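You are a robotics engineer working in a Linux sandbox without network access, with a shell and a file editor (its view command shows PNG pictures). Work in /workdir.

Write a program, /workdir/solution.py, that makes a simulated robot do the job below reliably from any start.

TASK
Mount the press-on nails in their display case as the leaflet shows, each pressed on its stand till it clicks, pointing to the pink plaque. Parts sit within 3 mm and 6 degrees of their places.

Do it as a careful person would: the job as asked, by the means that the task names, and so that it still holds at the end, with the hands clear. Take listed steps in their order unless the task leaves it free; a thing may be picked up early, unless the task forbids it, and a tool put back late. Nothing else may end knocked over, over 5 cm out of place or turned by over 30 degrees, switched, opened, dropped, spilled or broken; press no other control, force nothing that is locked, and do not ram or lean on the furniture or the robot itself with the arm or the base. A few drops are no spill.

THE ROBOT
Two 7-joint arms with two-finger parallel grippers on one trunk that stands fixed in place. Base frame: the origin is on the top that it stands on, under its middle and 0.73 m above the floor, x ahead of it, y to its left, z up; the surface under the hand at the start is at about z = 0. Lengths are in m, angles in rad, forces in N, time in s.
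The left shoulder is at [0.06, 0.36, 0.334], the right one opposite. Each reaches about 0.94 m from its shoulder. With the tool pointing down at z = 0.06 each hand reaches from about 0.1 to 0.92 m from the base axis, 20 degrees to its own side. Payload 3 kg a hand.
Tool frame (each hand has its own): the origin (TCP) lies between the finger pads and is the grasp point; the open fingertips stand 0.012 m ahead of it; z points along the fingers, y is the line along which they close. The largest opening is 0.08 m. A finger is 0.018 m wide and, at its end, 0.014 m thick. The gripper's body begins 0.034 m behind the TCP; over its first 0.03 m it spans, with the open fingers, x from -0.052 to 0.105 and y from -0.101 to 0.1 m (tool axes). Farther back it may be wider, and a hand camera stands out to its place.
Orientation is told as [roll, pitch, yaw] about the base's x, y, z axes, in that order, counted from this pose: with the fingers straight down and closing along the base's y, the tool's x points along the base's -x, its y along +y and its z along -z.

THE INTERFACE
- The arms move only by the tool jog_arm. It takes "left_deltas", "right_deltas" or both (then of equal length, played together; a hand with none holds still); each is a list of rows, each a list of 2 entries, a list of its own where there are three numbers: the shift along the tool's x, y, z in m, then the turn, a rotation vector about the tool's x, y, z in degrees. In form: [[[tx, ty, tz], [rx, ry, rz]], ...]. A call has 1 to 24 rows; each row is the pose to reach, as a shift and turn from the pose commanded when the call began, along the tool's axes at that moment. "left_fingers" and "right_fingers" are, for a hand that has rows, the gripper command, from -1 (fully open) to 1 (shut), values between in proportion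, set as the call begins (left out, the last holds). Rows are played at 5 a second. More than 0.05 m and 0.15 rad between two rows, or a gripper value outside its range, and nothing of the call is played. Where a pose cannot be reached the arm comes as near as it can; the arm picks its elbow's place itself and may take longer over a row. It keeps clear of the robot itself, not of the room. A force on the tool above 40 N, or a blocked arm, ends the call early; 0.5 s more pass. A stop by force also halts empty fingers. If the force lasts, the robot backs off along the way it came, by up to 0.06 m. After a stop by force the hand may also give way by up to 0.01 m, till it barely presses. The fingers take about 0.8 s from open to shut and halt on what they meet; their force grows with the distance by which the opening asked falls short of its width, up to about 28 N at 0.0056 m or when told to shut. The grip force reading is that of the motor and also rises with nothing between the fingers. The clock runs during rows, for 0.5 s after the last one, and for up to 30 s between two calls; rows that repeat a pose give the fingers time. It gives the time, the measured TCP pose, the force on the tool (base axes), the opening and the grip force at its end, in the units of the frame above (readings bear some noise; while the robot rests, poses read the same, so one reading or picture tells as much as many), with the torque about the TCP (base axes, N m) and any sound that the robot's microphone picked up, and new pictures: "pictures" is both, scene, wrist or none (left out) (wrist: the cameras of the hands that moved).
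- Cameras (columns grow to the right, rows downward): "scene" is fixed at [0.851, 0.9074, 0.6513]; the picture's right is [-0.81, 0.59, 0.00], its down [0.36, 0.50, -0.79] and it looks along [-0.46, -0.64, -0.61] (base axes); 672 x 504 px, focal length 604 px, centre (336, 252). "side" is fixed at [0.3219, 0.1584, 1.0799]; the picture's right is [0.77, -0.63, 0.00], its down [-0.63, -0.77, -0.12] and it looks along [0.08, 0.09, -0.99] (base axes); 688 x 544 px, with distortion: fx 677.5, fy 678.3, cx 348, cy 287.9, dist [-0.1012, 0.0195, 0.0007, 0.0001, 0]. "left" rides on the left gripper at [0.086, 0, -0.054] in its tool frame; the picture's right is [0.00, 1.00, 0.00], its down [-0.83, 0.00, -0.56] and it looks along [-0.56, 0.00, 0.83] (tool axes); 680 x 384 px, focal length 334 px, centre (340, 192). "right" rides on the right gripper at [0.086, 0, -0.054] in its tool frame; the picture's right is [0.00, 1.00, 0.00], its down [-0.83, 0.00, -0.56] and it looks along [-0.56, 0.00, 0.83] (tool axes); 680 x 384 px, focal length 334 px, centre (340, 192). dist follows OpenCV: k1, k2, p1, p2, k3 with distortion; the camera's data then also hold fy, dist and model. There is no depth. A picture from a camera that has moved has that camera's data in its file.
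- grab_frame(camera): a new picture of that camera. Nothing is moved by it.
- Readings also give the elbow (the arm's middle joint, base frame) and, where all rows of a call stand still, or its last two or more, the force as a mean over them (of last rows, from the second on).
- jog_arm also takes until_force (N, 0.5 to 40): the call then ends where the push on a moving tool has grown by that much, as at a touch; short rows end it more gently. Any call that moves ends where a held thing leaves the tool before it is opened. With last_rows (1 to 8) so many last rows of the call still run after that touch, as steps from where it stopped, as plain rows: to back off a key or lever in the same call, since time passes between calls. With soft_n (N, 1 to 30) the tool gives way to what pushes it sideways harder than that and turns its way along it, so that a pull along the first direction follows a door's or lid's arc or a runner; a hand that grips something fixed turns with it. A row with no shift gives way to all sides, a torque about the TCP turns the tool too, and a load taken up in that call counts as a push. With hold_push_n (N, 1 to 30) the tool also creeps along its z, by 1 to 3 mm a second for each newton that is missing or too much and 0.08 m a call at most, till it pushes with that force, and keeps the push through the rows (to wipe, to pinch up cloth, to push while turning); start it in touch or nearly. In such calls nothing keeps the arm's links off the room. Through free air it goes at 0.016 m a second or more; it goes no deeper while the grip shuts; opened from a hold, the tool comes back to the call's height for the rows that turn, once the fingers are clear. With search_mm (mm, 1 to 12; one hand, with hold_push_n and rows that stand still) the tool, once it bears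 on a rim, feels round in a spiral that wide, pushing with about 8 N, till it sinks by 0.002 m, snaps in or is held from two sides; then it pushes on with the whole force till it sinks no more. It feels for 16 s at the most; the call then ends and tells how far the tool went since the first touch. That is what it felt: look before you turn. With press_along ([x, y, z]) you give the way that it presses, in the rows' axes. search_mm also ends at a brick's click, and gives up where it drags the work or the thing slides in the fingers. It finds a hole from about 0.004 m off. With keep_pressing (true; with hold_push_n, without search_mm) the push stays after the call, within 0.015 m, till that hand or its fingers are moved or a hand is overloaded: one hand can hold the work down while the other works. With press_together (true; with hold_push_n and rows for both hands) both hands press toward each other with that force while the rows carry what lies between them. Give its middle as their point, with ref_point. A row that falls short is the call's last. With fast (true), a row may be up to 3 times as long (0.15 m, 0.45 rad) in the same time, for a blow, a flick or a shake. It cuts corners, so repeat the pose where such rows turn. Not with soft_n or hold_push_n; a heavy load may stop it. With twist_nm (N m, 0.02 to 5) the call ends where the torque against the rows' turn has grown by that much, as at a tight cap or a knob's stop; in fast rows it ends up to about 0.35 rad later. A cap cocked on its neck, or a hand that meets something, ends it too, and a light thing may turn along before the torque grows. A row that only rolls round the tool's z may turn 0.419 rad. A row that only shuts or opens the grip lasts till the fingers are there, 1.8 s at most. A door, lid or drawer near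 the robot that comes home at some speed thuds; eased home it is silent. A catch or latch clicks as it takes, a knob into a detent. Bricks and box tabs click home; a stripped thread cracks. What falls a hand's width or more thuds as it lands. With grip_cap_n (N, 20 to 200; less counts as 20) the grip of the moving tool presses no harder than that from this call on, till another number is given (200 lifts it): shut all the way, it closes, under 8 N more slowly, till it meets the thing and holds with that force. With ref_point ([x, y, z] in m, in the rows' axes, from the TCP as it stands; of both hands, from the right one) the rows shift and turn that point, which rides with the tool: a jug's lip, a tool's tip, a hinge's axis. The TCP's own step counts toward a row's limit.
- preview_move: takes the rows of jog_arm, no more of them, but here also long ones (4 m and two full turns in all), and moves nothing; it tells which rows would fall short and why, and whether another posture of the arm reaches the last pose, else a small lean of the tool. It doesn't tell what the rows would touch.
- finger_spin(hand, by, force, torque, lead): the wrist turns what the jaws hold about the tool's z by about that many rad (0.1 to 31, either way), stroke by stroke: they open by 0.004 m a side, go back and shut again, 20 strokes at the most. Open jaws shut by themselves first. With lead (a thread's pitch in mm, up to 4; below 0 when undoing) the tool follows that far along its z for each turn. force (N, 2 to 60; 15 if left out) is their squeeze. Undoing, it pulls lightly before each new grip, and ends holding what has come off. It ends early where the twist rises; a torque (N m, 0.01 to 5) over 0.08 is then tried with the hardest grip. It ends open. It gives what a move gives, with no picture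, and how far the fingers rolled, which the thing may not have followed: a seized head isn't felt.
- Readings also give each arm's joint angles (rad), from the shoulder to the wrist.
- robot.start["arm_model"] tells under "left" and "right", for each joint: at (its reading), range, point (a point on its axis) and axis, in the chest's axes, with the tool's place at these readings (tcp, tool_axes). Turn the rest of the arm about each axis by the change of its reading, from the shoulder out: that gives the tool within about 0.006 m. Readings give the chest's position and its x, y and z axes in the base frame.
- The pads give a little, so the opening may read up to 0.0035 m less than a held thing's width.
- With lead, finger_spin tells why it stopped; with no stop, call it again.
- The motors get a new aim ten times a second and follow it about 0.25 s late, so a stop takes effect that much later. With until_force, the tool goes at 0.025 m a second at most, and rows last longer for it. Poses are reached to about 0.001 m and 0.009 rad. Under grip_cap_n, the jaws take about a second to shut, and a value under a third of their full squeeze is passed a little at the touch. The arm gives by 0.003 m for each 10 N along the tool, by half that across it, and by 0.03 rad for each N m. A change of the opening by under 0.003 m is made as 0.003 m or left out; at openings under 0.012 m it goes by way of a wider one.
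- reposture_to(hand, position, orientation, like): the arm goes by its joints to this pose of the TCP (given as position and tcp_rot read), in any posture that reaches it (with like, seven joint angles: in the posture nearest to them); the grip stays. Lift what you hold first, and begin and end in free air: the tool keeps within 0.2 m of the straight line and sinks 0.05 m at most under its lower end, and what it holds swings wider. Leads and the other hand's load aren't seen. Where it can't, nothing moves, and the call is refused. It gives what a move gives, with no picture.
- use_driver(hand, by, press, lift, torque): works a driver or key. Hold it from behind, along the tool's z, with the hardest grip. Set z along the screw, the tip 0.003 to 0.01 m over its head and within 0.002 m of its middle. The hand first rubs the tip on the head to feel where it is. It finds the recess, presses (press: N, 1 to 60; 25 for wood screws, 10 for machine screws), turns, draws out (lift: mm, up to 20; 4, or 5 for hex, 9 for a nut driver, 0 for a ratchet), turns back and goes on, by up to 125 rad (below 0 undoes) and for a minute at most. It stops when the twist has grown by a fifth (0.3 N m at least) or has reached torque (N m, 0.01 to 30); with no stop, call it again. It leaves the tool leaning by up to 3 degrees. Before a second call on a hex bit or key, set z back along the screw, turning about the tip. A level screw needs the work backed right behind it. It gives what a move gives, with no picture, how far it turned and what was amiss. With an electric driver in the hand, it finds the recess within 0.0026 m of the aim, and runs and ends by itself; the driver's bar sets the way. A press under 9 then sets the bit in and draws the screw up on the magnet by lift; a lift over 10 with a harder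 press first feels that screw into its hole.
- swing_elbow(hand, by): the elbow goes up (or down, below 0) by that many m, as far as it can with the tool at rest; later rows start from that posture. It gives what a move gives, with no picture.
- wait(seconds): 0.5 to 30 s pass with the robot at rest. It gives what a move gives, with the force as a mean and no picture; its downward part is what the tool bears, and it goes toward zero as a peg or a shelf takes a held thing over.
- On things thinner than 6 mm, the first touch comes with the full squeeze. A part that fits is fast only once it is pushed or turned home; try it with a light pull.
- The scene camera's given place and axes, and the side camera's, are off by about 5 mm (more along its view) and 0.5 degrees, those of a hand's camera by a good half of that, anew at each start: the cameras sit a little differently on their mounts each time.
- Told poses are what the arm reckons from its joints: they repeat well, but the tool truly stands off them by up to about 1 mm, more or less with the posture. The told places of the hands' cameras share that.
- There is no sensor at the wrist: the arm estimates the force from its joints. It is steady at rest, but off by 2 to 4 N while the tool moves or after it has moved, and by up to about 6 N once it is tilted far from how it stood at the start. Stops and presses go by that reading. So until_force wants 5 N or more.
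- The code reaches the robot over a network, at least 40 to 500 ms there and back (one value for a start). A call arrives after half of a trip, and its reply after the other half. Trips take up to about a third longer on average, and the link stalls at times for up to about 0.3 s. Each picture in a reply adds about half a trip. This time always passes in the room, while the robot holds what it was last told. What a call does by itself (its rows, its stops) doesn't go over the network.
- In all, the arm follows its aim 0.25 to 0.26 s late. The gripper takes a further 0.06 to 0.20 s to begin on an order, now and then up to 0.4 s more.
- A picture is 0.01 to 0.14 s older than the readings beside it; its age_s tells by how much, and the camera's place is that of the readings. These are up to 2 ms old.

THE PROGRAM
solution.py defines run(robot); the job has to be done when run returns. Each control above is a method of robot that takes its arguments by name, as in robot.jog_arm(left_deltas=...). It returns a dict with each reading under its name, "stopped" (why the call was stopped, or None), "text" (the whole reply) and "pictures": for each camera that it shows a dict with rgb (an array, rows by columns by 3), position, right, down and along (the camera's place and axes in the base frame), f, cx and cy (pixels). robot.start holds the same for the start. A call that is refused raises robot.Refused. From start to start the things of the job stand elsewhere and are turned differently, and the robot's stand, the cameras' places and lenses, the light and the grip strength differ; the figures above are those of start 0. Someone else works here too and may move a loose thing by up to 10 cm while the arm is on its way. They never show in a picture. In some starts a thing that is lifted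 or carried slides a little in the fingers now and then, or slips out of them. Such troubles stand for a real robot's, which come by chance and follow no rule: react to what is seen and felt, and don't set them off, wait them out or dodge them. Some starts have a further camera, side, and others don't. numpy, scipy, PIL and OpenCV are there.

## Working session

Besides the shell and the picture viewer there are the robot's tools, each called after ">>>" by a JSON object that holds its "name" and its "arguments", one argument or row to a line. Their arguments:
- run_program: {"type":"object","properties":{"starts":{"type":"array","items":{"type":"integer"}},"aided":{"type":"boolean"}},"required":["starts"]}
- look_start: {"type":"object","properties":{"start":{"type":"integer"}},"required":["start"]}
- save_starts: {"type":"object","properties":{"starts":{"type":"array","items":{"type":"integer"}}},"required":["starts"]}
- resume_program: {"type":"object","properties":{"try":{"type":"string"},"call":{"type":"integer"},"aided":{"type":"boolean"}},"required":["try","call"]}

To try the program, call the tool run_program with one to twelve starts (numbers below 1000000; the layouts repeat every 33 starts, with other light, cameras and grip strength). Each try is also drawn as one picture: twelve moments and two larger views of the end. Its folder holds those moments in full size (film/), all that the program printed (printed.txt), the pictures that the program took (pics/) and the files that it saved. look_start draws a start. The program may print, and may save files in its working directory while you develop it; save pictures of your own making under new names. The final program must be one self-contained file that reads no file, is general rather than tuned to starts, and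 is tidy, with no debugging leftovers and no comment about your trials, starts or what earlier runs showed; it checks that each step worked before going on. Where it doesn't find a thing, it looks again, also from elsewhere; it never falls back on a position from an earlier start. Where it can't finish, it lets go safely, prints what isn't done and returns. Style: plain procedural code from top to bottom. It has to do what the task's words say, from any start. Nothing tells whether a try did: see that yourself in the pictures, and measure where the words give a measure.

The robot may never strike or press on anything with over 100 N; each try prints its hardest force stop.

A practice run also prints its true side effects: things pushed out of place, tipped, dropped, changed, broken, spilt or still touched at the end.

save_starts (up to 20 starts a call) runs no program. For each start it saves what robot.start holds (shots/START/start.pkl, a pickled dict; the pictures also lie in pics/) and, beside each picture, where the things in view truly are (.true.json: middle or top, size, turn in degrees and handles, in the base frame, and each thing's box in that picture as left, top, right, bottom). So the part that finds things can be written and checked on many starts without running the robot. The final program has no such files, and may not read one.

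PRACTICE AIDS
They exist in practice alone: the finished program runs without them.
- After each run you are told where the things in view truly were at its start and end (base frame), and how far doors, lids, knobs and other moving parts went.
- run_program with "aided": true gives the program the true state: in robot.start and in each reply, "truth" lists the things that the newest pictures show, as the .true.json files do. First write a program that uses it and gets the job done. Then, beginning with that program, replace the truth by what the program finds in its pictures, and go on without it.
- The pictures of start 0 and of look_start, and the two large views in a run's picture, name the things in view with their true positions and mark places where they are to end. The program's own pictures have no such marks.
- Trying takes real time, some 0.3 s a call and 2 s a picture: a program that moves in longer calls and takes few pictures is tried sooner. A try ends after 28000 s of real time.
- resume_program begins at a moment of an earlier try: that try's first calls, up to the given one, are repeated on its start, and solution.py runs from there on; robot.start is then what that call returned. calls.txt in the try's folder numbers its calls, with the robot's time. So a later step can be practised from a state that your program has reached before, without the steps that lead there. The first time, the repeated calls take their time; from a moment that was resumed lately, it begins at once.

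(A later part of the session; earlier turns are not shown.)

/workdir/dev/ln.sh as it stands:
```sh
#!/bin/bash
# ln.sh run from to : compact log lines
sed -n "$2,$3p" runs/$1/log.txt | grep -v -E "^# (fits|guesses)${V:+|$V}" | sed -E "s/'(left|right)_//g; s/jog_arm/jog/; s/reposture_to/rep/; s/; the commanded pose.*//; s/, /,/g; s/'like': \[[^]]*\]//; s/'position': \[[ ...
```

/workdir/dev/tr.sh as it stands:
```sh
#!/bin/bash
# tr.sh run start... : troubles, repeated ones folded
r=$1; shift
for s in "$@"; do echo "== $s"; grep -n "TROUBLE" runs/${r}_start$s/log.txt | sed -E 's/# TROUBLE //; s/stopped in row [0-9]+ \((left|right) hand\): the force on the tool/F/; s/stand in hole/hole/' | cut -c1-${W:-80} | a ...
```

>>> {"name": "run_program", "arguments": {
  "starts": [736,737,738,739,740,741,742,743,744,745,746,747],
  "aided": true
}}

```text
start 736: the program ran to its end; ended at 916 s after 474 calls; force stops 0; side effects: none; picture: runs/070_start736/film.png
truly, at the start (base frame, m): nail display base middle [0.335, 0.227, 0.011], turned -142.0 degrees; nail stand middle [0.38, 0.43, 0.023], turned -101.0 degrees; nail stand middle [0.422, 0.347, 0.023], turned 30.0 degrees; nail stand middle [0.538, 0.453, 0.023], turned 38.0 degrees; nail stand middle [0.589, 0.326, 0.023], turned -153.0 degrees; nail stand middle [0.484, 0.084, 0.023], turned -94.0 degrees; clear cover middle [0.63, 0.277, 0.034], turned -132.0 degrees; red nail tip middle [0.301, -0.035, 0.03], turned -120.0 degrees; blue nail tip middle [0.192, -0.043, 0.03], turned -120.0 degrees; white nail tip middle [0.236, 0.024, 0.03], turned 60.0 degrees; purple nail tip middle [0.282, -0.075, 0.03], turned 60.0 degrees; green nail tip middle [0.212, -0.009, 0.031],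 turned -120.0 degrees; leaflet middle [0.591, -0.036, 0.133], turned -144.0 degrees; nail drying block middle [0.257, -0.035, 0.016], turned -120.0 degrees
truly, at the end (base frame, m): nail display base middle [0.336, 0.229, 0.011], turned -142.0 degrees; nail stand middle [0.336, 0.23, 0.037], turned -92.0 degrees; nail stand middle [0.396, 0.276, 0.037], turned -65.0 degrees; nail stand middle [0.275, 0.183, 0.037], turned -87.0 degrees; nail stand middle [0.306, 0.206, 0.037], turned 4.0 degrees; nail stand middle [0.366, 0.253, 0.037], turned -40.0 degrees; clear cover middle [0.336, 0.23, 0.048], turned -142.0 degrees; red nail tip middle [0.395, 0.277, 0.058], turned -141.0 degrees; blue nail tip middle [0.365, 0.254, 0.058], turned -141.0 degrees; white nail tip middle [0.334, 0.231, 0.058], turned -143.0 degrees; purple nail tip middle [0.305, 0.208, 0.058], turned -142.0 degrees; green nail tip middle [0.274, 0.185, 0.058], turned -143.0 degrees; nail drying block middle [0.257, -0.035, 0.016], turned -120.0 degrees; leaflet middle [0.591, -0.036, 0.133], turned -144.0 degrees
calls 474 pics 91 real 961 cpu 51

start 737: the program ran to its end; ended at 1470 s after 734 calls; force stops 0; side effects: none; picture: runs/070_start737/film.png
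truly, at the start (base frame, m): nail display base middle [0.232, -0.148, 0.011], turned -77.0 degrees; nail stand middle [0.293, -0.415, 0.023], turned -27.0 degrees; nail stand middle [0.331, 0.018, 0.023], turned 30.0 degrees; nail stand middle [0.439, -0.096, 0.023], turned 106.0 degrees; nail stand middle [0.379, -0.309, 0.023], turned 164.0 degrees; nail stand middle [0.388, -0.24, 0.023], turned 121.0 degrees; clear cover middle [0.552, -0.237, 0.034], turned -43.0 degrees; red nail tip middle [0.46, -0.396, 0.03], turned -61.0 degrees; blue nail tip middle [0.412, -0.494, 0.03], turned -61.0 degrees; white nail tip middle [0.376, -0.423, 0.03], turned 119.0 degrees; purple nail tip middle [0.485, -0.432, 0.03], turned 119.0 degrees; green nail tip middle [0.393, -0.459, 0.031], turned -61.0 degrees; leaflet middle [0.652, -0.049, 0.133], turned -40.0 degrees; nail drying block middle [0.438, -0.434, 0.016], turned -61.0 degrees
truly, at the end (base frame, m): nail display base middle [0.261, -0.119, 0.011], turned -64.0 degrees; nail stand middle [0.295, -0.188, 0.037], turned -137.0 degrees; nail stand middle [0.229, -0.05, 0.037], turned 103.0 degrees; nail stand middle [0.245, -0.084, 0.037], turned 146.0 degrees; nail stand middle [0.278, -0.154, 0.037], turned -51.0 degrees; nail stand middle [0.262, -0.118, 0.037], turned 13.0 degrees; clear cover middle [0.261, -0.119, 0.048], turned -64.0 degrees; red nail tip middle [0.228, -0.051, 0.058], turned -63.0 degrees; blue nail tip middle [0.244, -0.085, 0.058], turned -64.0 degrees; white nail tip middle [0.26, -0.119, 0.058], turned -62.0 degrees; purple nail tip middle [0.276, -0.154, 0.058], turned -67.0 degrees; green nail tip middle [0.293, -0.188, 0.058], turned -64.0 degrees; nail drying block middle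 [0.438, -0.434, 0.016], turned -61.0 degrees; leaflet middle [0.652, -0.049, 0.133], turned -40.0 degrees
calls 734 pics 185 real 1534 cpu 196

start 738: the program ran to its end; ended at 822 s after 459 calls; force stops 0; side effects: none; picture: runs/070_start738/film.png
truly, at the start (base frame, m): nail display base middle [0.398, 0.62, 0.011], turned 175.0 degrees; nail stand middle [0.219, 0.361, 0.023], turned 152.0 degrees; nail stand middle [0.226, 0.427, 0.023], turned 16.0 degrees; nail stand middle [0.508, 0.242, 0.023], turned 175.0 degrees; nail stand middle [0.344, 0.448, 0.023], turned -110.0 degrees; nail stand middle [0.454, 0.081, 0.023], turned 54.0 degrees; clear cover middle [0.348, 0.243, 0.034], turned -107.0 degrees; red nail tip middle [0.304, 0.031, 0.03], turned -136.0 degrees; blue nail tip middle [0.197, 0.052, 0.03], turned -136.0 degrees; white nail tip middle [0.257, 0.105, 0.03], turned 44.0 degrees; purple nail tip middle [0.275, -0.002, 0.03], turned 44.0 degrees; green nail tip middle [0.225, 0.08, 0.031], turned -136.0 degrees; leaflet middle [0.576, -0.017, 0.133], turned -127.0 degrees
truly, at the end (base frame, m): nail display base middle [0.4, 0.618, 0.011], turned 175.0 degrees; nail stand middle [0.324, 0.625, 0.037], turned -122.0 degrees; nail stand middle [0.363, 0.622, 0.037], turned 130.0 degrees; nail stand middle [0.476, 0.612, 0.037], turned 160.0 degrees; nail stand middle [0.401, 0.619, 0.037], turned 4.0 degrees; nail stand middle [0.437, 0.615, 0.037], turned -57.0 degrees; clear cover middle [0.4, 0.618, 0.048], turned -5.0 degrees; red nail tip middle [0.476, 0.614, 0.058], turned 175.0 degrees; blue nail tip middle [0.438, 0.617, 0.058], turned 175.0 degrees; white nail tip middle [0.401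, 0.62, 0.058], turned 175.0 degrees; purple nail tip middle [0.363, 0.624, 0.058], turned 175.0 degrees; green nail tip middle [0.325, 0.627, 0.058], turned 176.0 degrees; nail polish bottle middle [0.265, -0.4, 0.037], turned -149.0 degrees; nail polish bottle middle [0.209, -0.506, 0.037], turned -128.0 degrees
calls 459 pics 96 real 915 cpu 56

start 739: the program ran to its end; ended at 1154 s after 656 calls; force stops 0; side effects: none; picture: runs/070_start739/film.png
truly, at the start (base frame, m): nail display base middle [0.346, 0.247, 0.011], turned -136.0 degrees; nail stand middle [0.494, 0.365, 0.023], turned -130.0 degrees; nail stand middle [0.238, 0.283, 0.023], turned 176.0 degrees; nail stand middle [0.545, 0.406, 0.023], turned 39.0 degrees; nail stand middle [0.301, 0.329, 0.023], turned 111.0 degrees; nail stand middle [0.352, 0.362, 0.023], turned -56.0 degrees; clear cover middle [0.502, 0.195, 0.034], turned 64.0 degrees; red nail tip middle [0.144, 0.127, 0.03], turned -156.0 degrees; blue nail tip middle [0.052, 0.185, 0.03], turned -156.0 degrees; white nail tip middle [0.126, 0.214, 0.03], turned 24.0 degrees; purple nail tip middle [0.106, 0.107, 0.03], turned 24.0 degrees; green nail tip middle [0.088, 0.201, 0.031], turned -156.0 degrees; leaflet middle [0.607, 0.016, 0.133], turned -137.0 degrees
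truly, at the end (base frame, m): nail display base middle [0.346, 0.247, 0.011], turned -136.0 degrees; nail stand middle [0.292, 0.195, 0.037], turned 80.0 degrees; nail stand middle [0.346, 0.248, 0.037], turned 116.0 degrees; nail stand middle [0.318, 0.221, 0.037], turned -82.0 degrees; nail stand middle [0.373, 0.274, 0.037], turned -86.0 degrees; nail stand middle [0.401, 0.3, 0.037], turned 3.0 degrees; clear cover middle [0.347, 0.247, 0.048], turned 44.0 degrees; red nail tip middle [0.4, 0.302, 0.058], turned -136.0 degrees; blue nail tip middle [0.372, 0.275, 0.058], turned -136.0 degrees; white nail tip middle [0.345, 0.249, 0.058], turned -137.0 degrees; purple nail tip middle [0.317, 0.222, 0.058], turned -136.0 degrees; green nail tip middle [0.29, 0.197, 0.058], turned -136.0 degrees; nail drying block middle [0.137, 0.124, 0.016], turned -169.0 degrees; leaflet middle [0.607, 0.016, 0.133], turned -137.0 degrees
calls 656 pics 138 real 1291 cpu 94

start 740: the program ran to its end; ended at 1521 s after 715 calls; force stops 0; side effects: none; picture: runs/070_start740/film.png
truly, at the start (base frame, m): nail display base middle [0.343, 0.179, 0.011], turned 48.0 degrees; nail stand middle [0.513, 0.278, 0.023], turned -30.0 degrees; nail stand middle [0.381, 0.356, 0.023], turned 75.0 degrees; nail stand middle [0.443, 0.436, 0.023], turned 158.0 degrees; nail stand middle [0.312, 0.324, 0.023], turned -103.0 degrees; nail stand middle [0.501, 0.418, 0.023], turned -94.0 degrees; clear cover middle [0.53, 0.148, 0.034], turned 55.0 degrees; red nail tip middle [0.213, 0.029, 0.03], turned -139.0 degrees; blue nail tip middle [0.107, 0.057, 0.03], turned -139.0 degrees; white nail tip middle [0.17, 0.106, 0.03], turned 41.0 degrees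; purple nail tip middle [0.182, -0.002, 0.03], turned 41.0 degrees; green nail tip middle [0.137, 0.083, 0.031], turned -139.0 degrees; leaflet middle [0.665, 0.055, 0.133], turned -135.0 degrees; nail drying block middle [0.171, 0.044, 0.016], turned -139.0 degrees
truly, at the end (base frame, m): nail display base middle [0.343, 0.179, 0.011], turned 48.0 degrees; nail stand middle [0.318, 0.151, 0.037], turned -177.0 degrees; nail stand middle [0.395, 0.235, 0.037], turned 126.0 degrees; nail stand middle [0.344, 0.179, 0.037], turned 145.0 degrees; nail stand middle [0.293, 0.123, 0.037], turned -160.0 degrees; nail stand middle [0.369, 0.207, 0.037], turned -116.0 degrees; clear cover middle [0.344, 0.179, 0.048], turned 48.0 degrees; red nail tip middle [0.294, 0.121, 0.058], turned 45.0 degrees; blue nail tip middle [0.319, 0.15, 0.058], turned 48.0 degrees; white nail tip middle [0.345, 0.177, 0.058], turned 47.0 degrees; purple nail tip middle [0.37, 0.205, 0.058], turned 47.0 degrees; green nail tip middle [0.396, 0.234, 0.058], turned 47.0 degrees; nail drying block middle [0.21, 0.042, 0.016], turned -152.0 degrees; leaflet middle [0.665, 0.055, 0.133], turned -135.0 degrees
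calls 715 pics 160 real 1495 cpu 99

start 741: the program ran to its end; ended at 874 s after 473 calls; force stops 0; side effects: none; picture: runs/070_start741/film.png
truly, at the start (base frame, m): nail display base middle [0.365, -0.272, 0.011], turned 24.0 degrees; nail stand middle [0.202, -0.326, 0.023], turned -154.0 degrees; nail stand middle [0.205, -0.083, 0.023], turned -158.0 degrees; nail stand middle [0.512, -0.201, 0.023], turned -75.0 degrees; nail stand middle [0.153, -0.167, 0.023], turned -20.0 degrees; nail stand middle [0.124, -0.237, 0.023], turned -74.0 degrees; clear cover middle [0.304, -0.118, 0.034], turned 56.0 degrees; red nail tip middle [0.575, -0.303, 0.03], turned -35.0 degrees; blue nail tip middle [0.574, -0.413, 0.03], turned -35.0 degrees; white nail tip middle [0.511, -0.364, 0.03], turned 145.0 degrees; purple nail tip middle [0.613, -0.326, 0.03], turned 145.0 degrees; green nail tip middle [0.542, -0.39, 0.031], turned -35.0 degrees; leaflet middle [0.579, 0.036, 0.133], turned -36.0 degrees; nail drying block middle [0.571, -0.347, 0.016], turned -35.0 degrees
truly, at the end (base frame, m): nail display base middle [0.393, -0.244, 0.011], turned 49.0 degrees; nail stand middle [0.418, -0.215, 0.037], turned -151.0 degrees; nail stand middle [0.393, -0.244, 0.037], turned -79.0 degrees; nail stand middle [0.343, -0.301, 0.037], turned -159.0 degrees; nail stand middle [0.368, -0.272, 0.037], turned -13.0 degrees; nail stand middle [0.443, -0.186, 0.037], turned -120.0 degrees; clear cover middle [0.393, -0.244, 0.048], turned 49.0 degrees; red nail tip middle [0.345, -0.302, 0.058], turned 48.0 degrees; blue nail tip middle [0.37, -0.273, 0.058], turned 48.0 degrees; white nail tip middle [0.394, -0.245, 0.058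], turned 49.0 degrees; purple nail tip middle [0.42, -0.216, 0.058], turned 49.0 degrees; green nail tip middle [0.445, -0.187, 0.058], turned 48.0 degrees; leaflet middle [0.579, 0.036, 0.133], turned -36.0 degrees; nail drying block middle [0.571, -0.347, 0.016], turned -35.0 degrees; nail polish bottle middle [0.265, 0.47, 0.037], turned -37.0 degrees; skin lotion bottle middle [0.208, 0.576, 0.07], turned -59.0 degrees
calls 473 pics 93 real 977 cpu 73

start 742: the program ran to its end; ended at 920 s after 473 calls; force stops 0; side effects: none; picture: runs/070_start742/film.png
truly, at the start (base frame, m): nail display base middle [0.363, -0.196, 0.011], turned -127.0 degrees; nail stand middle [0.22, -0.172, 0.023], turned -147.0 degrees; nail stand middle [0.311, -0.107, 0.023], turned -79.0 degrees; nail stand middle [0.123, -0.06, 0.023], turned 92.0 degrees; nail stand middle [0.169, -0.324, 0.023], turned 39.0 degrees; nail stand middle [0.092, -0.114, 0.023], turned -102.0 degrees; clear cover middle [0.588, -0.258, 0.034], turned -41.0 degrees; red nail tip middle [0.475, -0.438, 0.03], turned -59.0 degrees; blue nail tip middle [0.429, -0.537, 0.03], turned -59.0 degrees; white nail tip middle [0.391, -0.467, 0.03], turned 121.0 degrees; purple nail tip middle [0.5, -0.474, 0.03], turned 121.0 degrees; green nail tip middle [0.409, -0.503, 0.031], turned -59.0 degrees; nail drying block middle [0.453, -0.476, 0.016], turned -59.0 degrees; leaflet middle [0.618, 0.033, 0.133], turned -54.0 degrees
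truly, at the end (base frame, m): nail display base middle [0.363, -0.196, 0.011], turned -127.0 degrees; nail stand middle [0.387, -0.165, 0.037], turned -124.0 degrees; nail stand middle [0.409, -0.135, 0.037], turned 94.0 degrees; nail stand middle [0.363, -0.195, 0.037], turned -66.0 degrees; nail stand middle [0.317, -0.256, 0.037], turned -12.0 degrees; nail stand middle [0.34, -0.226, 0.037], turned 57.0 degrees; clear cover middle [0.363, -0.196, 0.048], turned -127.0 degrees; red nail tip middle [0.408, -0.134, 0.058], turned -127.0 degrees; blue nail tip middle [0.385, -0.164, 0.058], turned -128.0 degrees; white nail tip middle [0.362, -0.194, 0.058], turned -126.0 degrees; purple nail tip middle [0.339, -0.225, 0.058], turned -126.0 degrees; green nail tip middle [0.316, -0.255, 0.058], turned -128.0 degrees; nail drying block middle [0.453, -0.476, 0.016], turned -59.0 degrees; leaflet middle [0.618, 0.033, 0.133], turned -54.0 degrees
calls 473 pics 102 real 948 cpu 62

start 743: the program ran to its end; ended at 948 s after 477 calls; force stops 0; side effects: none; picture: runs/070_start743/film.png
truly, at the start (base frame, m): nail display base middle [0.431, 0.36, 0.011], turned 139.0 degrees; nail stand middle [0.256, 0.307, 0.023], turned 56.0 degrees; nail stand middle [0.503, 0.548, 0.023], turned -152.0 degrees; nail stand middle [0.25, 0.244, 0.023], turned 61.0 degrees; nail stand middle [0.464, 0.064, 0.023], turned 128.0 degrees; nail stand middle [0.366, 0.146, 0.023], turned -38.0 degrees; clear cover middle [0.623, 0.246, 0.034], turned -153.0 degrees; red nail tip middle [0.154, 0.096, 0.03], turned -154.0 degrees; blue nail tip middle [0.058, 0.149, 0.03], turned -154.0 degrees; white nail tip middle [0.132, 0.181, 0.03],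 turned 26.0 degrees; purple nail tip middle [0.116, 0.073, 0.03], turned 26.0 degrees; green nail tip middle [0.094, 0.166, 0.031], turned -154.0 degrees; leaflet middle [0.61, -0.038, 0.133], turned -140.0 degrees
truly, at the end (base frame, m): nail display base middle [0.43, 0.35, 0.011], turned 138.0 degrees; nail stand middle [0.374, 0.401, 0.037], turned 44.0 degrees; nail stand middle [0.431, 0.35, 0.037], turned -88.0 degrees; nail stand middle [0.459, 0.325, 0.037], turned 79.0 degrees; nail stand middle [0.402, 0.375, 0.037], turned 100.0 degrees; nail stand middle [0.487, 0.299, 0.037], turned 40.0 degrees; clear cover middle [0.43, 0.35, 0.048], turned -42.0 degrees; red nail tip middle [0.489, 0.301, 0.058], turned 137.0 degrees; blue nail tip middle [0.461, 0.326, 0.058], turned 137.0 degrees; white nail tip middle [0.432, 0.351, 0.058], turned 139.0 degrees; purple nail tip middle [0.403, 0.377, 0.058], turned 139.0 degrees; green nail tip middle [0.375, 0.402, 0.058], turned 138.0 degrees; nail drying block middle [0.158, 0.12, 0.016], turned -130.0 degrees
calls 477 pics 101 real 1070 cpu 107

start 744: the program ran to its end; ended at 1349 s after 472 calls; force stops 0; side effects: none; picture: runs/070_start744/film.png
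truly, at the start (base frame, m): nail display base middle [0.253, -0.256, 0.011], turned 134.0 degrees; nail stand middle [0.414, -0.22, 0.023], turned -145.0 degrees; nail stand middle [0.331, -0.213, 0.023], turned -21.0 degrees; nail stand middle [0.218, -0.401, 0.023], turned 120.0 degrees; nail stand middle [0.027, -0.183, 0.023], turned 121.0 degrees; nail stand middle [0.2, -0.05, 0.023], turned -9.0 degrees; clear cover middle [0.538, -0.205, 0.034], turned -36.0 degrees; red nail tip middle [0.485, -0.333, 0.03], turned -55.0 degrees; blue nail tip middle [0.447, -0.436, 0.03], turned -55.0 degrees; white nail tip middle [0.404, -0.368, 0.03], turned 125.0 degrees; purple nail tip middle [0.513, -0.367, 0.03], turned 125.0 degrees; green nail tip middle [0.424, -0.403, 0.031], turned -55.0 degrees; leaflet middle [0.585, -0.008, 0.133], turned -47.0 degrees; nail drying block middle [0.466, -0.373, 0.016], turned -55.0 degrees
truly, at the end (base frame, m): nail display base middle [0.271, -0.232, 0.011], turned 116.0 degrees; nail stand middle [0.287, -0.266, 0.037], turned -58.0 degrees; nail stand middle [0.304, -0.3, 0.037], turned -40.0 degrees; nail stand middle [0.255, -0.197, 0.037], turned -138.0 degrees; nail stand middle [0.131, -0.288, 0.007], turned -165.0 degrees; nail stand middle [0.27, -0.232, 0.037], turned -120.0 degrees; clear cover middle [0.538, -0.205, 0.034], turned -36.0 degrees; red nail tip middle [0.485, -0.333, 0.03], turned -55.0 degrees; blue nail tip middle [0.447, -0.436, 0.03], turned -55.0 degrees; white nail tip middle [0.404, -0.368, 0.03], turned 125.0 degrees; purple nail tip middle [0.513, -0.367, 0.03], turned 125.0 degrees; green nail tip middle [0.424, -0.403, 0.031], turned -55.0 degrees; nail polish bottle middle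 [0.371, 0.414, 0.037], turned -41.0 degrees; nail polish bottle middle [0.265, 0.47, 0.037], turned -37.0 degrees; nail drying block middle [0.466, -0.373, 0.016], turned -55.0 degrees; leaflet middle [0.585, -0.008, 0.133], turned -47.0 degrees
Not done: stand in hole 5, red nail, blue nail, white nail, purple nail, green nail, cover
calls 472 pics 125 real 1953 cpu 791

start 745: the program ran to its end; ended at 784 s after 438 calls; force stops 0; side effects: none; picture: runs/070_start745/film.png
truly, at the start (base frame, m): nail display base middle [0.249, -0.185, 0.011], turned 5.0 degrees; nail stand middle [0.134, -0.004, 0.023], turned 14.0 degrees; nail stand middle [0.329, 0.053, 0.023], turned 53.0 degrees; nail stand middle [0.073, -0.162, 0.023], turned -8.0 degrees; nail stand middle [0.197, 0.077, 0.023], turned 146.0 degrees; nail stand middle [0.149, 0.118, 0.023], turned -98.0 degrees; clear cover middle [0.415, -0.113, 0.034], turned -43.0 degrees; red nail tip middle [0.387, -0.364, 0.03], turned -60.0 degrees; blue nail tip middle [0.339, -0.462, 0.03], turned -60.0 degrees; white nail tip middle [0.303, -0.391, 0.03], turned 120.0 degrees; purple nail tip middle [0.412, -0.4, 0.03], turned 120.0 degrees; green nail tip middle [0.32, -0.427, 0.031], turned -60.0 degrees; nail drying block middle [0.365, -0.402, 0.016], turned -60.0 degrees; leaflet middle [0.559, 0.1, 0.133], turned -39.0 degrees
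truly, at the end (base frame, m): nail display base middle [0.277, -0.156, 0.011], turned -18.0 degrees; nail stand middle [0.04, -0.046, 0.007], turned 105.0 degrees; nail stand middle [0.205, -0.132, 0.037], turned 170.0 degrees; nail stand middle [0.241, -0.144, 0.037], turned 81.0 degrees; nail stand middle [0.276, -0.156, 0.037], turned 142.0 degrees; nail stand middle [0.313, -0.168, 0.037], turned -131.0 degrees; clear cover middle [0.415, -0.113, 0.034], turned -43.0 degrees; red nail tip middle [0.387, -0.364, 0.03], turned -60.0 degrees; blue nail tip middle [0.339, -0.462, 0.03], turned -60.0 degrees; white nail tip middle [0.303, -0.391, 0.03], turned 120.0 degrees; purple nail tip middle [0.412, -0.4, 0.03], turned 120.0 degrees; green nail tip middle [0.32, -0.427, 0.031], turned -60.0 degrees; nail drying block middle [0.365, -0.402, 0.016], turned -60.0 degrees; leaflet middle [0.559, 0.1, 0.133], turned -39.0 degrees; nail polish bottle middle [0.194, 0.541, 0.037], turned -37.0 degrees
Not done: stand in hole 5, red nail, blue nail, white nail, purple nail, green nail, cover
calls 438 pics 176 real 1110 cpu 303

start 746: the program ran to its end; ended at 93 s after 33 calls; force stops 0; side effects: none; picture: runs/070_start746/film.png
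truly, at the start (base frame, m): nail display base middle [0.249, 0.347, 0.011], turned 36.0 degrees; nail stand middle [0.34, 0.467, 0.023], turned -6.0 degrees; nail stand middle [0.239, 0.49, 0.023], turned -158.0 degrees; nail stand middle [0.382, 0.44, 0.023], turned -6.0 degrees; nail stand middle [0.48, 0.453, 0.023], turned -95.0 degrees; nail stand middle [0.393, 0.189, 0.023], turned 150.0 degrees; clear cover middle [0.503, 0.214, 0.034], turned -52.0 degrees; red nail tip middle [0.245, 0.024, 0.03], turned -166.0 degrees; blue nail tip middle [0.163, 0.097, 0.03], turned -166.0 degrees; white nail tip middle [0.242, 0.112, 0.03], turned 14.0 degrees; purple nail tip middle [0.203, 0.01, 0.03], turned 14.0 degrees; green nail tip middle [0.202, 0.106, 0.031], turned -166.0 degrees; leaflet middle [0.623, -0.01, 0.133], turned -133.0 degrees
truly, at the end (base frame, m): nail display base middle [0.227, 0.277, 0.011], turned 23.0 degrees; nail stand middle [0.34, 0.467, 0.023], turned -6.0 degrees; nail stand middle [0.239, 0.49, 0.023], turned -158.0 degrees; nail stand middle [0.382, 0.44, 0.023], turned -6.0 degrees; nail stand middle [0.48, 0.453, 0.023], turned -95.0 degrees; nail stand middle [0.393, 0.189, 0.023], turned 150.0 degrees; clear cover middle [0.503, 0.214, 0.034], turned -52.0 degrees; red nail tip middle [0.245, 0.024, 0.03], turned -166.0 degrees; blue nail tip middle [0.163, 0.097, 0.03], turned -166.0 degrees; white nail tip middle [0.242, 0.112, 0.03], turned 14.0 degrees; purple nail tip middle [0.203, 0.01, 0.03], turned 14.0 degrees; green nail tip middle [0.202, 0.106, 0.031], turned -166.0 degrees; nail drying block middle [0.214, 0.056, 0.016], turned -166.0 degrees; nail polish bottle middle [0.23, -0.435, 0.037], turned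 -149.0 degrees; nail polish bottle middle [0.173, -0.541, 0.037], turned -128.0 degrees
Traceback (most recent call last):
  File "solution.py", line 2230, in run
    try: _run(r)
         ~~~~^^^
  File "solution.py", line 2164, in run
    if effort[step] > 70 or is_covered() and state["fetches"]["cover"] > 5:
                            ~~~~~~~~~~^^
  File "solution.py", line 741, in is_covered
    return "cover" in state["things"] and apart(state["things"]["cover"], state["things"]["base"]) < 0.04
                                                                          ~~~~~~~~~~~~~~~^^^^^^^^
KeyError: 'base'

calls 33 pics 12 real 259 cpu 44

start 747: the program ran to its end; ended at 1276 s after 702 calls; force stops 0; side effects: none; picture: runs/070_start747/film.png
truly, at the start (base frame, m): nail display base middle [0.153, -0.173, 0.011], turned -105.0 degrees; nail stand middle [0.459, -0.267, 0.023], turned 110.0 degrees; nail stand middle [0.322, -0.168, 0.023], turned -41.0 degrees; nail stand middle [0.286, -0.217, 0.023], turned 36.0 degrees; nail stand middle [0.205, 0.022, 0.023], turned 154.0 degrees; nail stand middle [0.116, 0.076, 0.023], turned -114.0 degrees; clear cover middle [0.432, -0.111, 0.034], turned -5.0 degrees; red nail tip middle [0.46, -0.416, 0.03], turned -73.0 degrees; blue nail tip middle [0.392, -0.502, 0.03], turned -73.0 degrees; white nail tip middle [0.372, -0.424, 0.03], turned 107.0 degrees; purple nail tip middle [0.477, -0.458, 0.03], turned 107.0 degrees; green nail tip middle [0.381, -0.463, 0.031], turned -73.0 degrees; leaflet middle [0.649, 0.029, 0.133], turned -47.0 degrees; nail drying block middle [0.43, -0.449, 0.016], turned -73.0 degrees
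truly, at the end (base frame, m): nail display base middle [0.18, -0.147, 0.011], turned -83.0 degrees; nail stand middle [0.175, -0.109, 0.037], turned 61.0 degrees; nail stand middle [0.18, -0.147, 0.037], turned -17.0 degrees; nail stand middle [0.185, -0.184, 0.037], turned -53.0 degrees; nail stand middle [0.17, -0.071, 0.037], turned 103.0 degrees; nail stand middle [0.19, -0.222, 0.037], turned -75.0 degrees; clear cover middle [0.18, -0.146, 0.048], turned -83.0 degrees; red nail tip middle [0.168, -0.072, 0.058], turned -80.0 degrees; blue nail tip middle [0.173, -0.11, 0.058], turned -80.0 degrees; white nail tip middle [0.178, -0.147, 0.058], turned -83.0 degrees; purple nail tip middle [0.183, -0.184, 0.058], turned -83.0 degrees; green nail tip middle [0.188, -0.223, 0.058], turned -82.0 degrees; nail drying block middle [0.434, -0.41, 0.016], turned -97.0 degrees
calls 702 pics 149 real 1318 cpu 105
```

```bash
cd /workdir; for s in 736 737 738 739 740 741 742 743 747; do echo == $s; grep -E "MISSET|felt|TROUBLE cover" runs/070_start$s/log.txt | cut -c1-110 | head -12; done
```

```text
== 736
# MISSET [-1. -6.  7.]
# felt 7.8 True right cost 0.6
# felt 7.8 True right cost 0.6
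# TROUBLE cover the cover rides on the lining
# felt 1.5 True right cost 0.7
# felt 0.2 True right cost 0.7
== 737
# TROUBLE cover the cover isn't where it was
# MISSET [-3. -8. 17.]
# felt 7.4 True left cost 0.7
# felt 7.4 True left cost 0.7
# TROUBLE cover the cover rides on the lining
# TROUBLE cover the fingers didn't get the cover
# TROUBLE cover the fingers don't get round the cover
# TROUBLE cover the fingers don't get round the cover
# TROUBLE cover the blue isn't in its place
# felt 0.6 True left cost 0.6
# felt 0.7 True left cost 0.6
== 738
# MISSET [ 6.  1. 13.]
# felt 7.5 True left cost 0.1
# felt 7.5 True left cost 0.1
# TROUBLE cover the cover rides on the lining
# felt 1.7 True left cost 0.0
# felt 1.3 True left cost 0.3
== 739
# TROUBLE cover the cover slipped out of the fingers
# MISSET [1. 9. 4.]
# felt 8.0 True right cost 0.8
# felt 8.0 True right cost 0.8
# TROUBLE cover the cover rides on the lining
# TROUBLE cover the cover doesn't go in
# felt 0.0 True right cost 0.8
# felt 0.5 True right cost 0.6
== 740
# MISSET [ 3. -3.  3.]
# felt 8.1 True right cost 0.7
# felt 8.2 True right cost 0.7
# TROUBLE cover the cover rides on the lining
# felt 0.9 True right cost 0.7
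# felt 0.6 True right cost 0.6
== 741
# MISSET [1. 6. 6.]
# felt 7.3 True left cost 1.0
# felt 7.3 True left cost 1.0
# TROUBLE cover the cover rides on the lining
# felt 0.2 True left cost 1.1
# felt 0.2 True right cost 0.1
== 742
# MISSET [ 3. -4.  1.]
# felt 7.4 True right cost 0.1
# felt 7.4 True right cost 0.1
# TROUBLE cover the cover rides on the lining
# felt 0.3 True right cost 0.0
# felt 0.2 True left cost 0.7
== 743
# TROUBLE cover the purple isn't in its place
# MISSET [5. 1. 2.]
# felt 7.2 True left cost 0.1
# felt 7.2 True left cost 0.1
# TROUBLE cover the cover rides on the lining
# felt -0.7 True left cost 0.1
# felt -0.7 True right cost 2.7
== 747
# TROUBLE cover the cover slipped out of the fingers
# MISSET [ 2. -3.  2.]
# felt 7.2 True left cost 0.7
# felt 7.4 True left cost 0.7
# TROUBLE cover the cover rides on the lining
# felt 0.2 True left cost 0.9
# felt 0.3 True left cost 2.1
```

```bash
cd /workdir; W=90 M=2500 dev/tr.sh 070 744 745
```

```text
== 744
252:hole 4 the stand 2 slipped out of the fingers | 261:hole 4 can't find the stand 2 | 289:hole 4 the stand 2 is out of reach x3 | 402:hole 5 the stand 2 is out of reach  x24
== 745
208:hole 3 the stand 3 slipped out of the fingers | 271:hole 3 the stand 3 is out of reach x4 | 386:hole 4 the stand 3 is out of reach x5 | 527:hole 5 the stand 3 is out of reach  x24
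```

```bash
cd /workdir; dev/ln.sh 070_start744 235 300 | cut -c1-200 | head -70
```

```text
120 jog l {(2,[[0.0,0.0,0.0]),fingers': 0.15} [0.0265,-0.1826,0.1153] [0.0,-0.002,-1.831] F [0.3,0.6,0.1] w 0.034
121 picture 31 left
# confirm stand 2 0.64 moved [-0.1 0.9 0.0 0.0 0.0 -0.0] | err 0.4 0.3 1.1 yaw 0 tilt 0 T 0
122 jog l {(5,[[0.0001,0.0009,0.055]),uf: 12} [0.0271,-0.183,0.06] [0.0,-0.002,-1.832] F [-0.1,0.1,-0.6] w 0.034
123 picture 32 left
# confirm stand 2 0.54 moved [0.1 0.0 0.0 0.0 -0.0 0.0] | err 0.4 0.2 1.1 yaw 0 tilt 0 T 0
124 jog l {(9,[[-0.0001,0.0,0.035]),uf: 12} [0.0272,-0.1827,0.0249] [0.0,-0.002,-1.832] F [0.1,0.3,-0.9] w 0.034
# before grip [-0.0 0.2 -0.1 0.0 0.1 0.0]
125 jog l {(2,[[0.0,0.0,0.0]),fingers': 1.0} [0.0273,-0.1827,0.0249] [0.0,-0.002,-1.832] F [0.1,0.3,-0.9] w 0.011
# after grip [-0.1 0.1 -0.1 0.0 0.1 0.0] 0.011 asked 0 holds
126 jog l {(5,[[-0.0,0.0,-0.012])} [0.0276,-0.1825,0.0371] [0.0,-0.002,-1.831] F [0.5,-0.5,-1.9] w 0.011
127 jog l {(5,[[-0.0,0.0,-0.078])} [0.0278,-0.1821,0.1151] [0.0,-0.002,-1.831] F [0.8,-1.2,-2.2] w 0.011
# carry cost 0.1
128 rep l {} [0.1101,-0.1745,0.1509] [0.274,0.103,-2.288] F [-1.3,0.3,-0.6] w 0.011
129 rep l {} [0.2664,-0.1772,0.1285] [0.037,0.019,2.489] F [0.4,0.0,-1.1] w 0.0 ['stopped (left hand): the held thing left the tool
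# TROUBLE stand in hole 4 the stand 2 slipped out of the fingers
130 rep l {} [0.3239,0.3202,0.3308] [-0.007,0.003,-0.749] F [-0.8,0.2,-1.0] w 0.0
131 rep r {} [0.3484,-0.2203,0.207] [-0.003,0.59,-0.003] F [-0.3,-0.9,-1.6] w 0.08
132 picture 33 right
133 rep r {} [0.2631,-0.136,0.2069] [-0.003,0.588,-0.003] F [-0.5,-0.3,-0.4] w 0.08
134 picture 34 right
# found stand 2 | err -4.8 12.2 17.0 yaw 0 tilt 0 T 103
# TROUBLE stand in hole 4 can't find the stand 2
135 rep r {} [0.4115,-0.5645,0.3471] [-0.002,0.588,-2.1] F [0.9,0.3,0.2] w 0.08
136 picture 35 right
137 rep r {} [0.5882,-0.3882,0.3471] [-0.002,0.59,-2.1] F [1.8,-0.5,-0.1] w 0.08
138 picture 36 right
139 rep r {} [0.4104,-0.1944,0.3466] [-0.002,0.586,-1.576] F [0.5,-0.4,0.1] w 0.08
140 picture 37 right
141 rep r {} [0.2321,0.0091,0.3469] [-0.002,0.594,-1.052] F [-0.1,-0.8,-0.6] w 0.08
142 picture 38 right
143 rep r {} [0.0697,-0.1151,0.3472] [0.0,0.587,0.524] F [0.2,-0.1,-1.9] w 0.08
144 picture 39 right
145 rep r {} [0.2728,-0.3323,0.347] [0.0,0.592,0.004] F [-0.6,-0.3,-2.0] w 0.08
146 picture 40 right
# found stand 2 | err -0.1 -0.9 -0.7 yaw 0 tilt 101 T 103
147 rep r {} [0.3429,-0.2892,0.1963] [-0.002,0.597,-0.524] F [0.6,0.5,-1.0] w 0.08
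148 picture 41 right
149 rep r {} [0.2739,-0.1946,0.1962] [0.002,0.588,0.003] F [-0.9,0.2,-1.4] w 0.08
150 picture 42 right
# confirm base 0.63 moved [-0.2 -1.0 0.2 0.0 0.0 -0.6] | err 0.5 0.6 5.7 yaw -1 tilt 0 T 0
# placed stand 1 0.68 [-0.0 0.1 0.0 0.0 -0.0 -0.0] | err -0.1 -0.0 0.3 yaw 0 tilt 0 T 0
# placed stand 3 0.65 [0.1 0.5 0.0 -0.0 -0.0 0.0] | err 0.7 0.2 0.3 yaw 0 tilt 0 T 0
# placed stand 0 0.59 [0.0 -0.2 -0.0 -0.0 0.0 0.0] | err 1.5 0.6 0.2 yaw 0 tilt 0 T 0
# make way stand 2 inf None
# make way stand 2 inf None
# make way stand 2 inf None
# TROUBLE stand in hole 4 the stand 2 is out of reach
151 rep r {} [0.1734,-0.1567,0.2543] [0.07,0.3,0.787] F [0.8,0.2,-0.4] w 0.08
152 rep {} REFUSED it found no way there; nothing moved
153 jog r {(6,[[0.0534,0.0212,0.0675])} [0.105,-0.1897,0.2067] [-0.002,0.59,1.049] F [0.5,-0.5,-0.3] w 0.08
154 picture 43 right
# found stand 2 | err -0.1 -1.5 -2.6 yaw 0 tilt 103 T 103
155 rep r {} [0.3437,-0.2483,0.1965] [0.005,0.59,0.529] F [-0.4,-1.3,-0.8] w 0.08
156 picture 44 right
157 rep r {} [0.2549,-0.1603,0.1963] [-0.005,0.591,1.049] F [0.9,-1.0,-1.1] w 0.08
158 picture 45 right
```

```bash
cd /workdir; dev/ln.sh 070_start745 190 280 | cut -c1-200 | head -90
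```

```text
# plan stand 3 left cost 2.0 lean -0.00
96 rep l {} [0.1319,-0.0036,0.1154] [0.002,0.0,-2.88] F [-1.0,-1.6,0.0] w 0.0189
97 jog l {(2,[[0.0,0.0,0.0]),fingers': 0.15} [0.1318,-0.0036,0.1151] [0.004,0.0,-2.88] F [-1.3,-1.8,-1.1] w 0.0339
98 picture 26 left
# confirm stand 3 0.59 moved [-1.6 0.6 -0.0 -0.0 0.0 0.0] | err -0.3 0.2 1.1 yaw 0 tilt 0 T 0
99 jog l {(5,[[0.0016,0.0006,0.055]),uf: 12} [0.1339,-0.0038,0.0601] [0.002,0.0,-2.88] F [-0.6,1.6,2.2] w 0.0339
100 picture 27 left
# confirm stand 3 0.51 moved [-0.0 -0.0 -0.0 -0.0 0.0 0.0] | err -0.3 0.2 1.1 yaw 0 tilt 0 T 0
101 jog l {(10,[[0.0,-0.0,0.035]),uf: 12} [0.1339,-0.0042,0.0253] [0.004,0.0,-2.88] F [-2.3,-0.1,0.8] w 0.0339
# before grip [-0.1 -0.4 0.3 0.2 0.0 -0.0]
102 jog l {(2,[[0.0,0.0,0.0]),fingers': 1.0} [0.1339,-0.0042,0.0253] [0.004,0.0,-2.88] F [-2.2,-0.3,0.9] w 0.0109
# after grip [-0.1 -0.4 0.3 0.2 0.0 -0.0] 0.0109 asked 0 holds
103 jog l {(5,[[0.0,-0.0,-0.012])} [0.134,-0.0042,0.0365] [0.004,0.0,-2.88] F [-0.8,1.1,0.8] w 0.0109
104 jog l {(5,[[0.0,-0.0,-0.078])} [0.1335,-0.0033,0.1151] [0.002,0.0,-2.878] F [-1.7,-0.4,0.4] w 0.0109
# carry cost 0.3
105 rep l {} [0.1529,-0.0386,0.1201] [-0.012,-0.012,-2.293] F [-1.2,-0.8,-0.6] w 0.0 ['heard: thud','stopped (left hand): the held thing left the tool
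# TROUBLE stand in hole 3 the stand 3 slipped out of the fingers
106 rep l {} [0.3242,0.32,0.3315] [-0.005,0.009,-0.752] F [-0.2,-1.2,0.6] w 0.0
107 rep r {} [0.3456,-0.4917,0.111] [0.437,0.458,0.199] F [3.1,0.7,1.4] w 0.0801
108 rep r {} [0.2289,-0.0608,0.2068] [-0.005,0.59,0.517] F [2.4,-1.2,0.2] w 0.0801
109 picture 28 right
110 rep r {} [0.1498,0.0038,0.2067] [0.0,0.592,0.002] F [2.2,0.0,1.0] w 0.0801
111 picture 29 right
# found stand 3 | err -2.1 -0.4 -1.9 yaw 0 tilt 103 T 103
112 rep r {} [0.1611,-0.0643,0.2071] [0.0,0.592,0.524] F [2.4,-1.9,0.2] w 0.0801
113 picture 30 right
114 rep r {} [0.0812,0.0003,0.2077] [0.002,0.588,0.005] F [1.7,-2.1,0.8] w 0.0801
115 picture 31 right
# found stand 3 | err -1.2 -0.2 -1.3 yaw 0 tilt 102 T 103
116 rep r {} [0.348,-0.2127,0.1961] [0.001,0.592,-0.524] F [0.8,-0.8,0.2] w 0.0801
117 picture 32 right
118 rep r {} [0.2794,-0.1186,0.1964] [-0.006,0.587,-0.001] F [3.8,0.0,-0.3] w 0.0801
119 picture 33 right
# confirm base 0.76 moved [0.1 -0.0 0.5 0.0 0.0 0.2] | err -0.5 0.2 6.2 yaw -0 tilt 0 T 0
# placed stand 1 0.80 [0.3 0.1 0.0 0.0 -0.0 0.0] | err -0.6 0.1 0.9 yaw 0 tilt 0 T 0
# placed stand 4 0.84 [0.2 0.0 0.0 0.0 -0.0 0.0] | err -0.5 0.1 0.8 yaw 0 tilt 0 T 0
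# make way stand 3 inf None
# make way stand 3 inf None
# make way stand 3 28.0 None
# plan shoves stand 3 left cost 28.0 lean 0.60
120 rep r {} [0.4588,-0.4969,0.1718] [0.056,0.314,-0.26] F [3.8,-1.5,2.9] w 0.0801
121 rep r {} [0.1921,-0.8375,0.2895] [0.007,0.005,-0.499] F [2.3,-0.5,-1.7] w 0.0801
122 rep l {} [0.1522,-0.0398,0.1363] [-0.108,0.53,-0.288] F [-1.1,-1.9,0.7] w 0.0
123 rep l {} [0.1201,-0.0638,0.1064] [0.0,0.602,-0.058] F [-0.8,-1.2,0.1] w 0.0
124 jog l {(2,[[0.0,0.0,0.0]),fingers': -0.25} [0.1205,-0.0642,0.1066] [-0.002,0.602,-0.059] F [-0.9,-1.9,0.4] w 0.05
125 picture 34 left
# confirm stand 3 0.60 moved [0.1 -0.1 -0.0 -0.0 1.2 -0.0] | err -1.1 -0.0 -1.8 yaw 0 tilt 103 T 103
126 jog l {(2,[[0.0,0.0,0.0]),fingers': 0.45} [0.1206,-0.0641,0.1066] [-0.002,0.602,-0.059] F [-0.9,-1.8,0.4] w 0.022
127 jog l {(6,[[-0.0463,-0.0,0.0677]),uf: 12} [0.1205,-0.0645,0.0248] [-0.002,0.602,-0.059] F [-1.3,-1.0,0.7] w 0.022
128 jog l {(5,[[-0.0045,0.0,0.0066]),uf: 6} [0.1206,-0.0646,0.0166] [-0.002,0.602,-0.059] F [-0.4,-1.0,-1.3] w 0.022
129 jog l {(13,[[0.0371,0.0,0.0254]),uf: 6} [0.0758,-0.0613,0.0167] [-0.002,0.602,-0.059] F [-0.2,-0.3,-1.3] w 0.022
130 jog l {(6,[[0.0113,0.0,-0.0165])} [0.0759,-0.0613,0.0368] [-0.002,0.602,-0.059] F [-1.2,-0.9,-1.2] w 0.022
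131 jog l {(6,[[0.0471,0.0,-0.0688])} [0.0759,-0.0611,0.1198] [-0.002,0.602,-0.059] F [-1.2,-0.6,-1.8] w 0.022
132 rep l {} [0.324,0.32,0.3313] [-0.008,0.009,-0.747] F [-0.9,-1.4,0.5] w 0.022
133 rep r {} [0.4131,-0.3992,0.1145] [0.114,0.4,0.201] F [2.6,-3.0,-0.5] w 0.0801
134 rep r {} [0.1164,-0.0625,0.2072] [-0.002,0.59,0.52] F [3.0,-1.1,0.0] w 0.0801
135 picture 35 right
136 rep r {} [0.037,0.0035,0.2077] [-0.005,0.588,-0.003] F [2.6,-1.0,0.5] w 0.0801
137 picture 36 right
# found stand 3 | err -0.8 0.7 -1.9 yaw 0 tilt 102 T 103
138 rep r {} [0.348,-0.2129,0.1965] [0.0,0.588,-0.522] F [1.6,1.7,0.5] w 0.0801
139 picture 37 right
140 rep r {} [0.2794,-0.1189,0.1966] [-0.004,0.586,0.0] F [3.1,-1.1,-0.6] w 0.0801
141 picture 38 right
# confirm base 0.78 moved [-0.0 -0.2 -0.1 -0.0 0.0 -0.0] | err -0.6 0.0 6.1 yaw -0 tilt 0 T 0
# placed stand 1 0.80 [0.4 -0.2 -0.0 -0.0 0.0 -0.0] | err -0.7 0.0 0.9 yaw 0 tilt 0 T 0
# placed stand 4 0.82 [0.2 0.2 -0.0 0.0 -0.1 -0.0] | err -0.6 -0.0 0.7 yaw 0 tilt 0 T 0
# make way stand 3 inf None
# make way stand 3 inf None
# make way stand 3 inf None
# TROUBLE stand in hole 3 the stand 3 is out of reach
142 rep r {} [0.1394,-0.0686,0.2076] [-0.005,0.584,0.522] F [3.8,-0.3,2.2] w 0.0801
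143 picture 39 right
144 rep r {} [0.0606,-0.0036,0.2075] [0.0,0.59,-0.002] F [1.5,-1.8,2.3] w 0.0801
145 picture 40 right
# found stand 3 | err -1.6 0.7 -1.8 yaw 0 tilt 102 T 103
146 rep r {} [0.3475,-0.2131,0.1971] [0.004,0.588,-0.52] F [2.3,-0.4,-0.8] w 0.0801
147 picture 41 right
```

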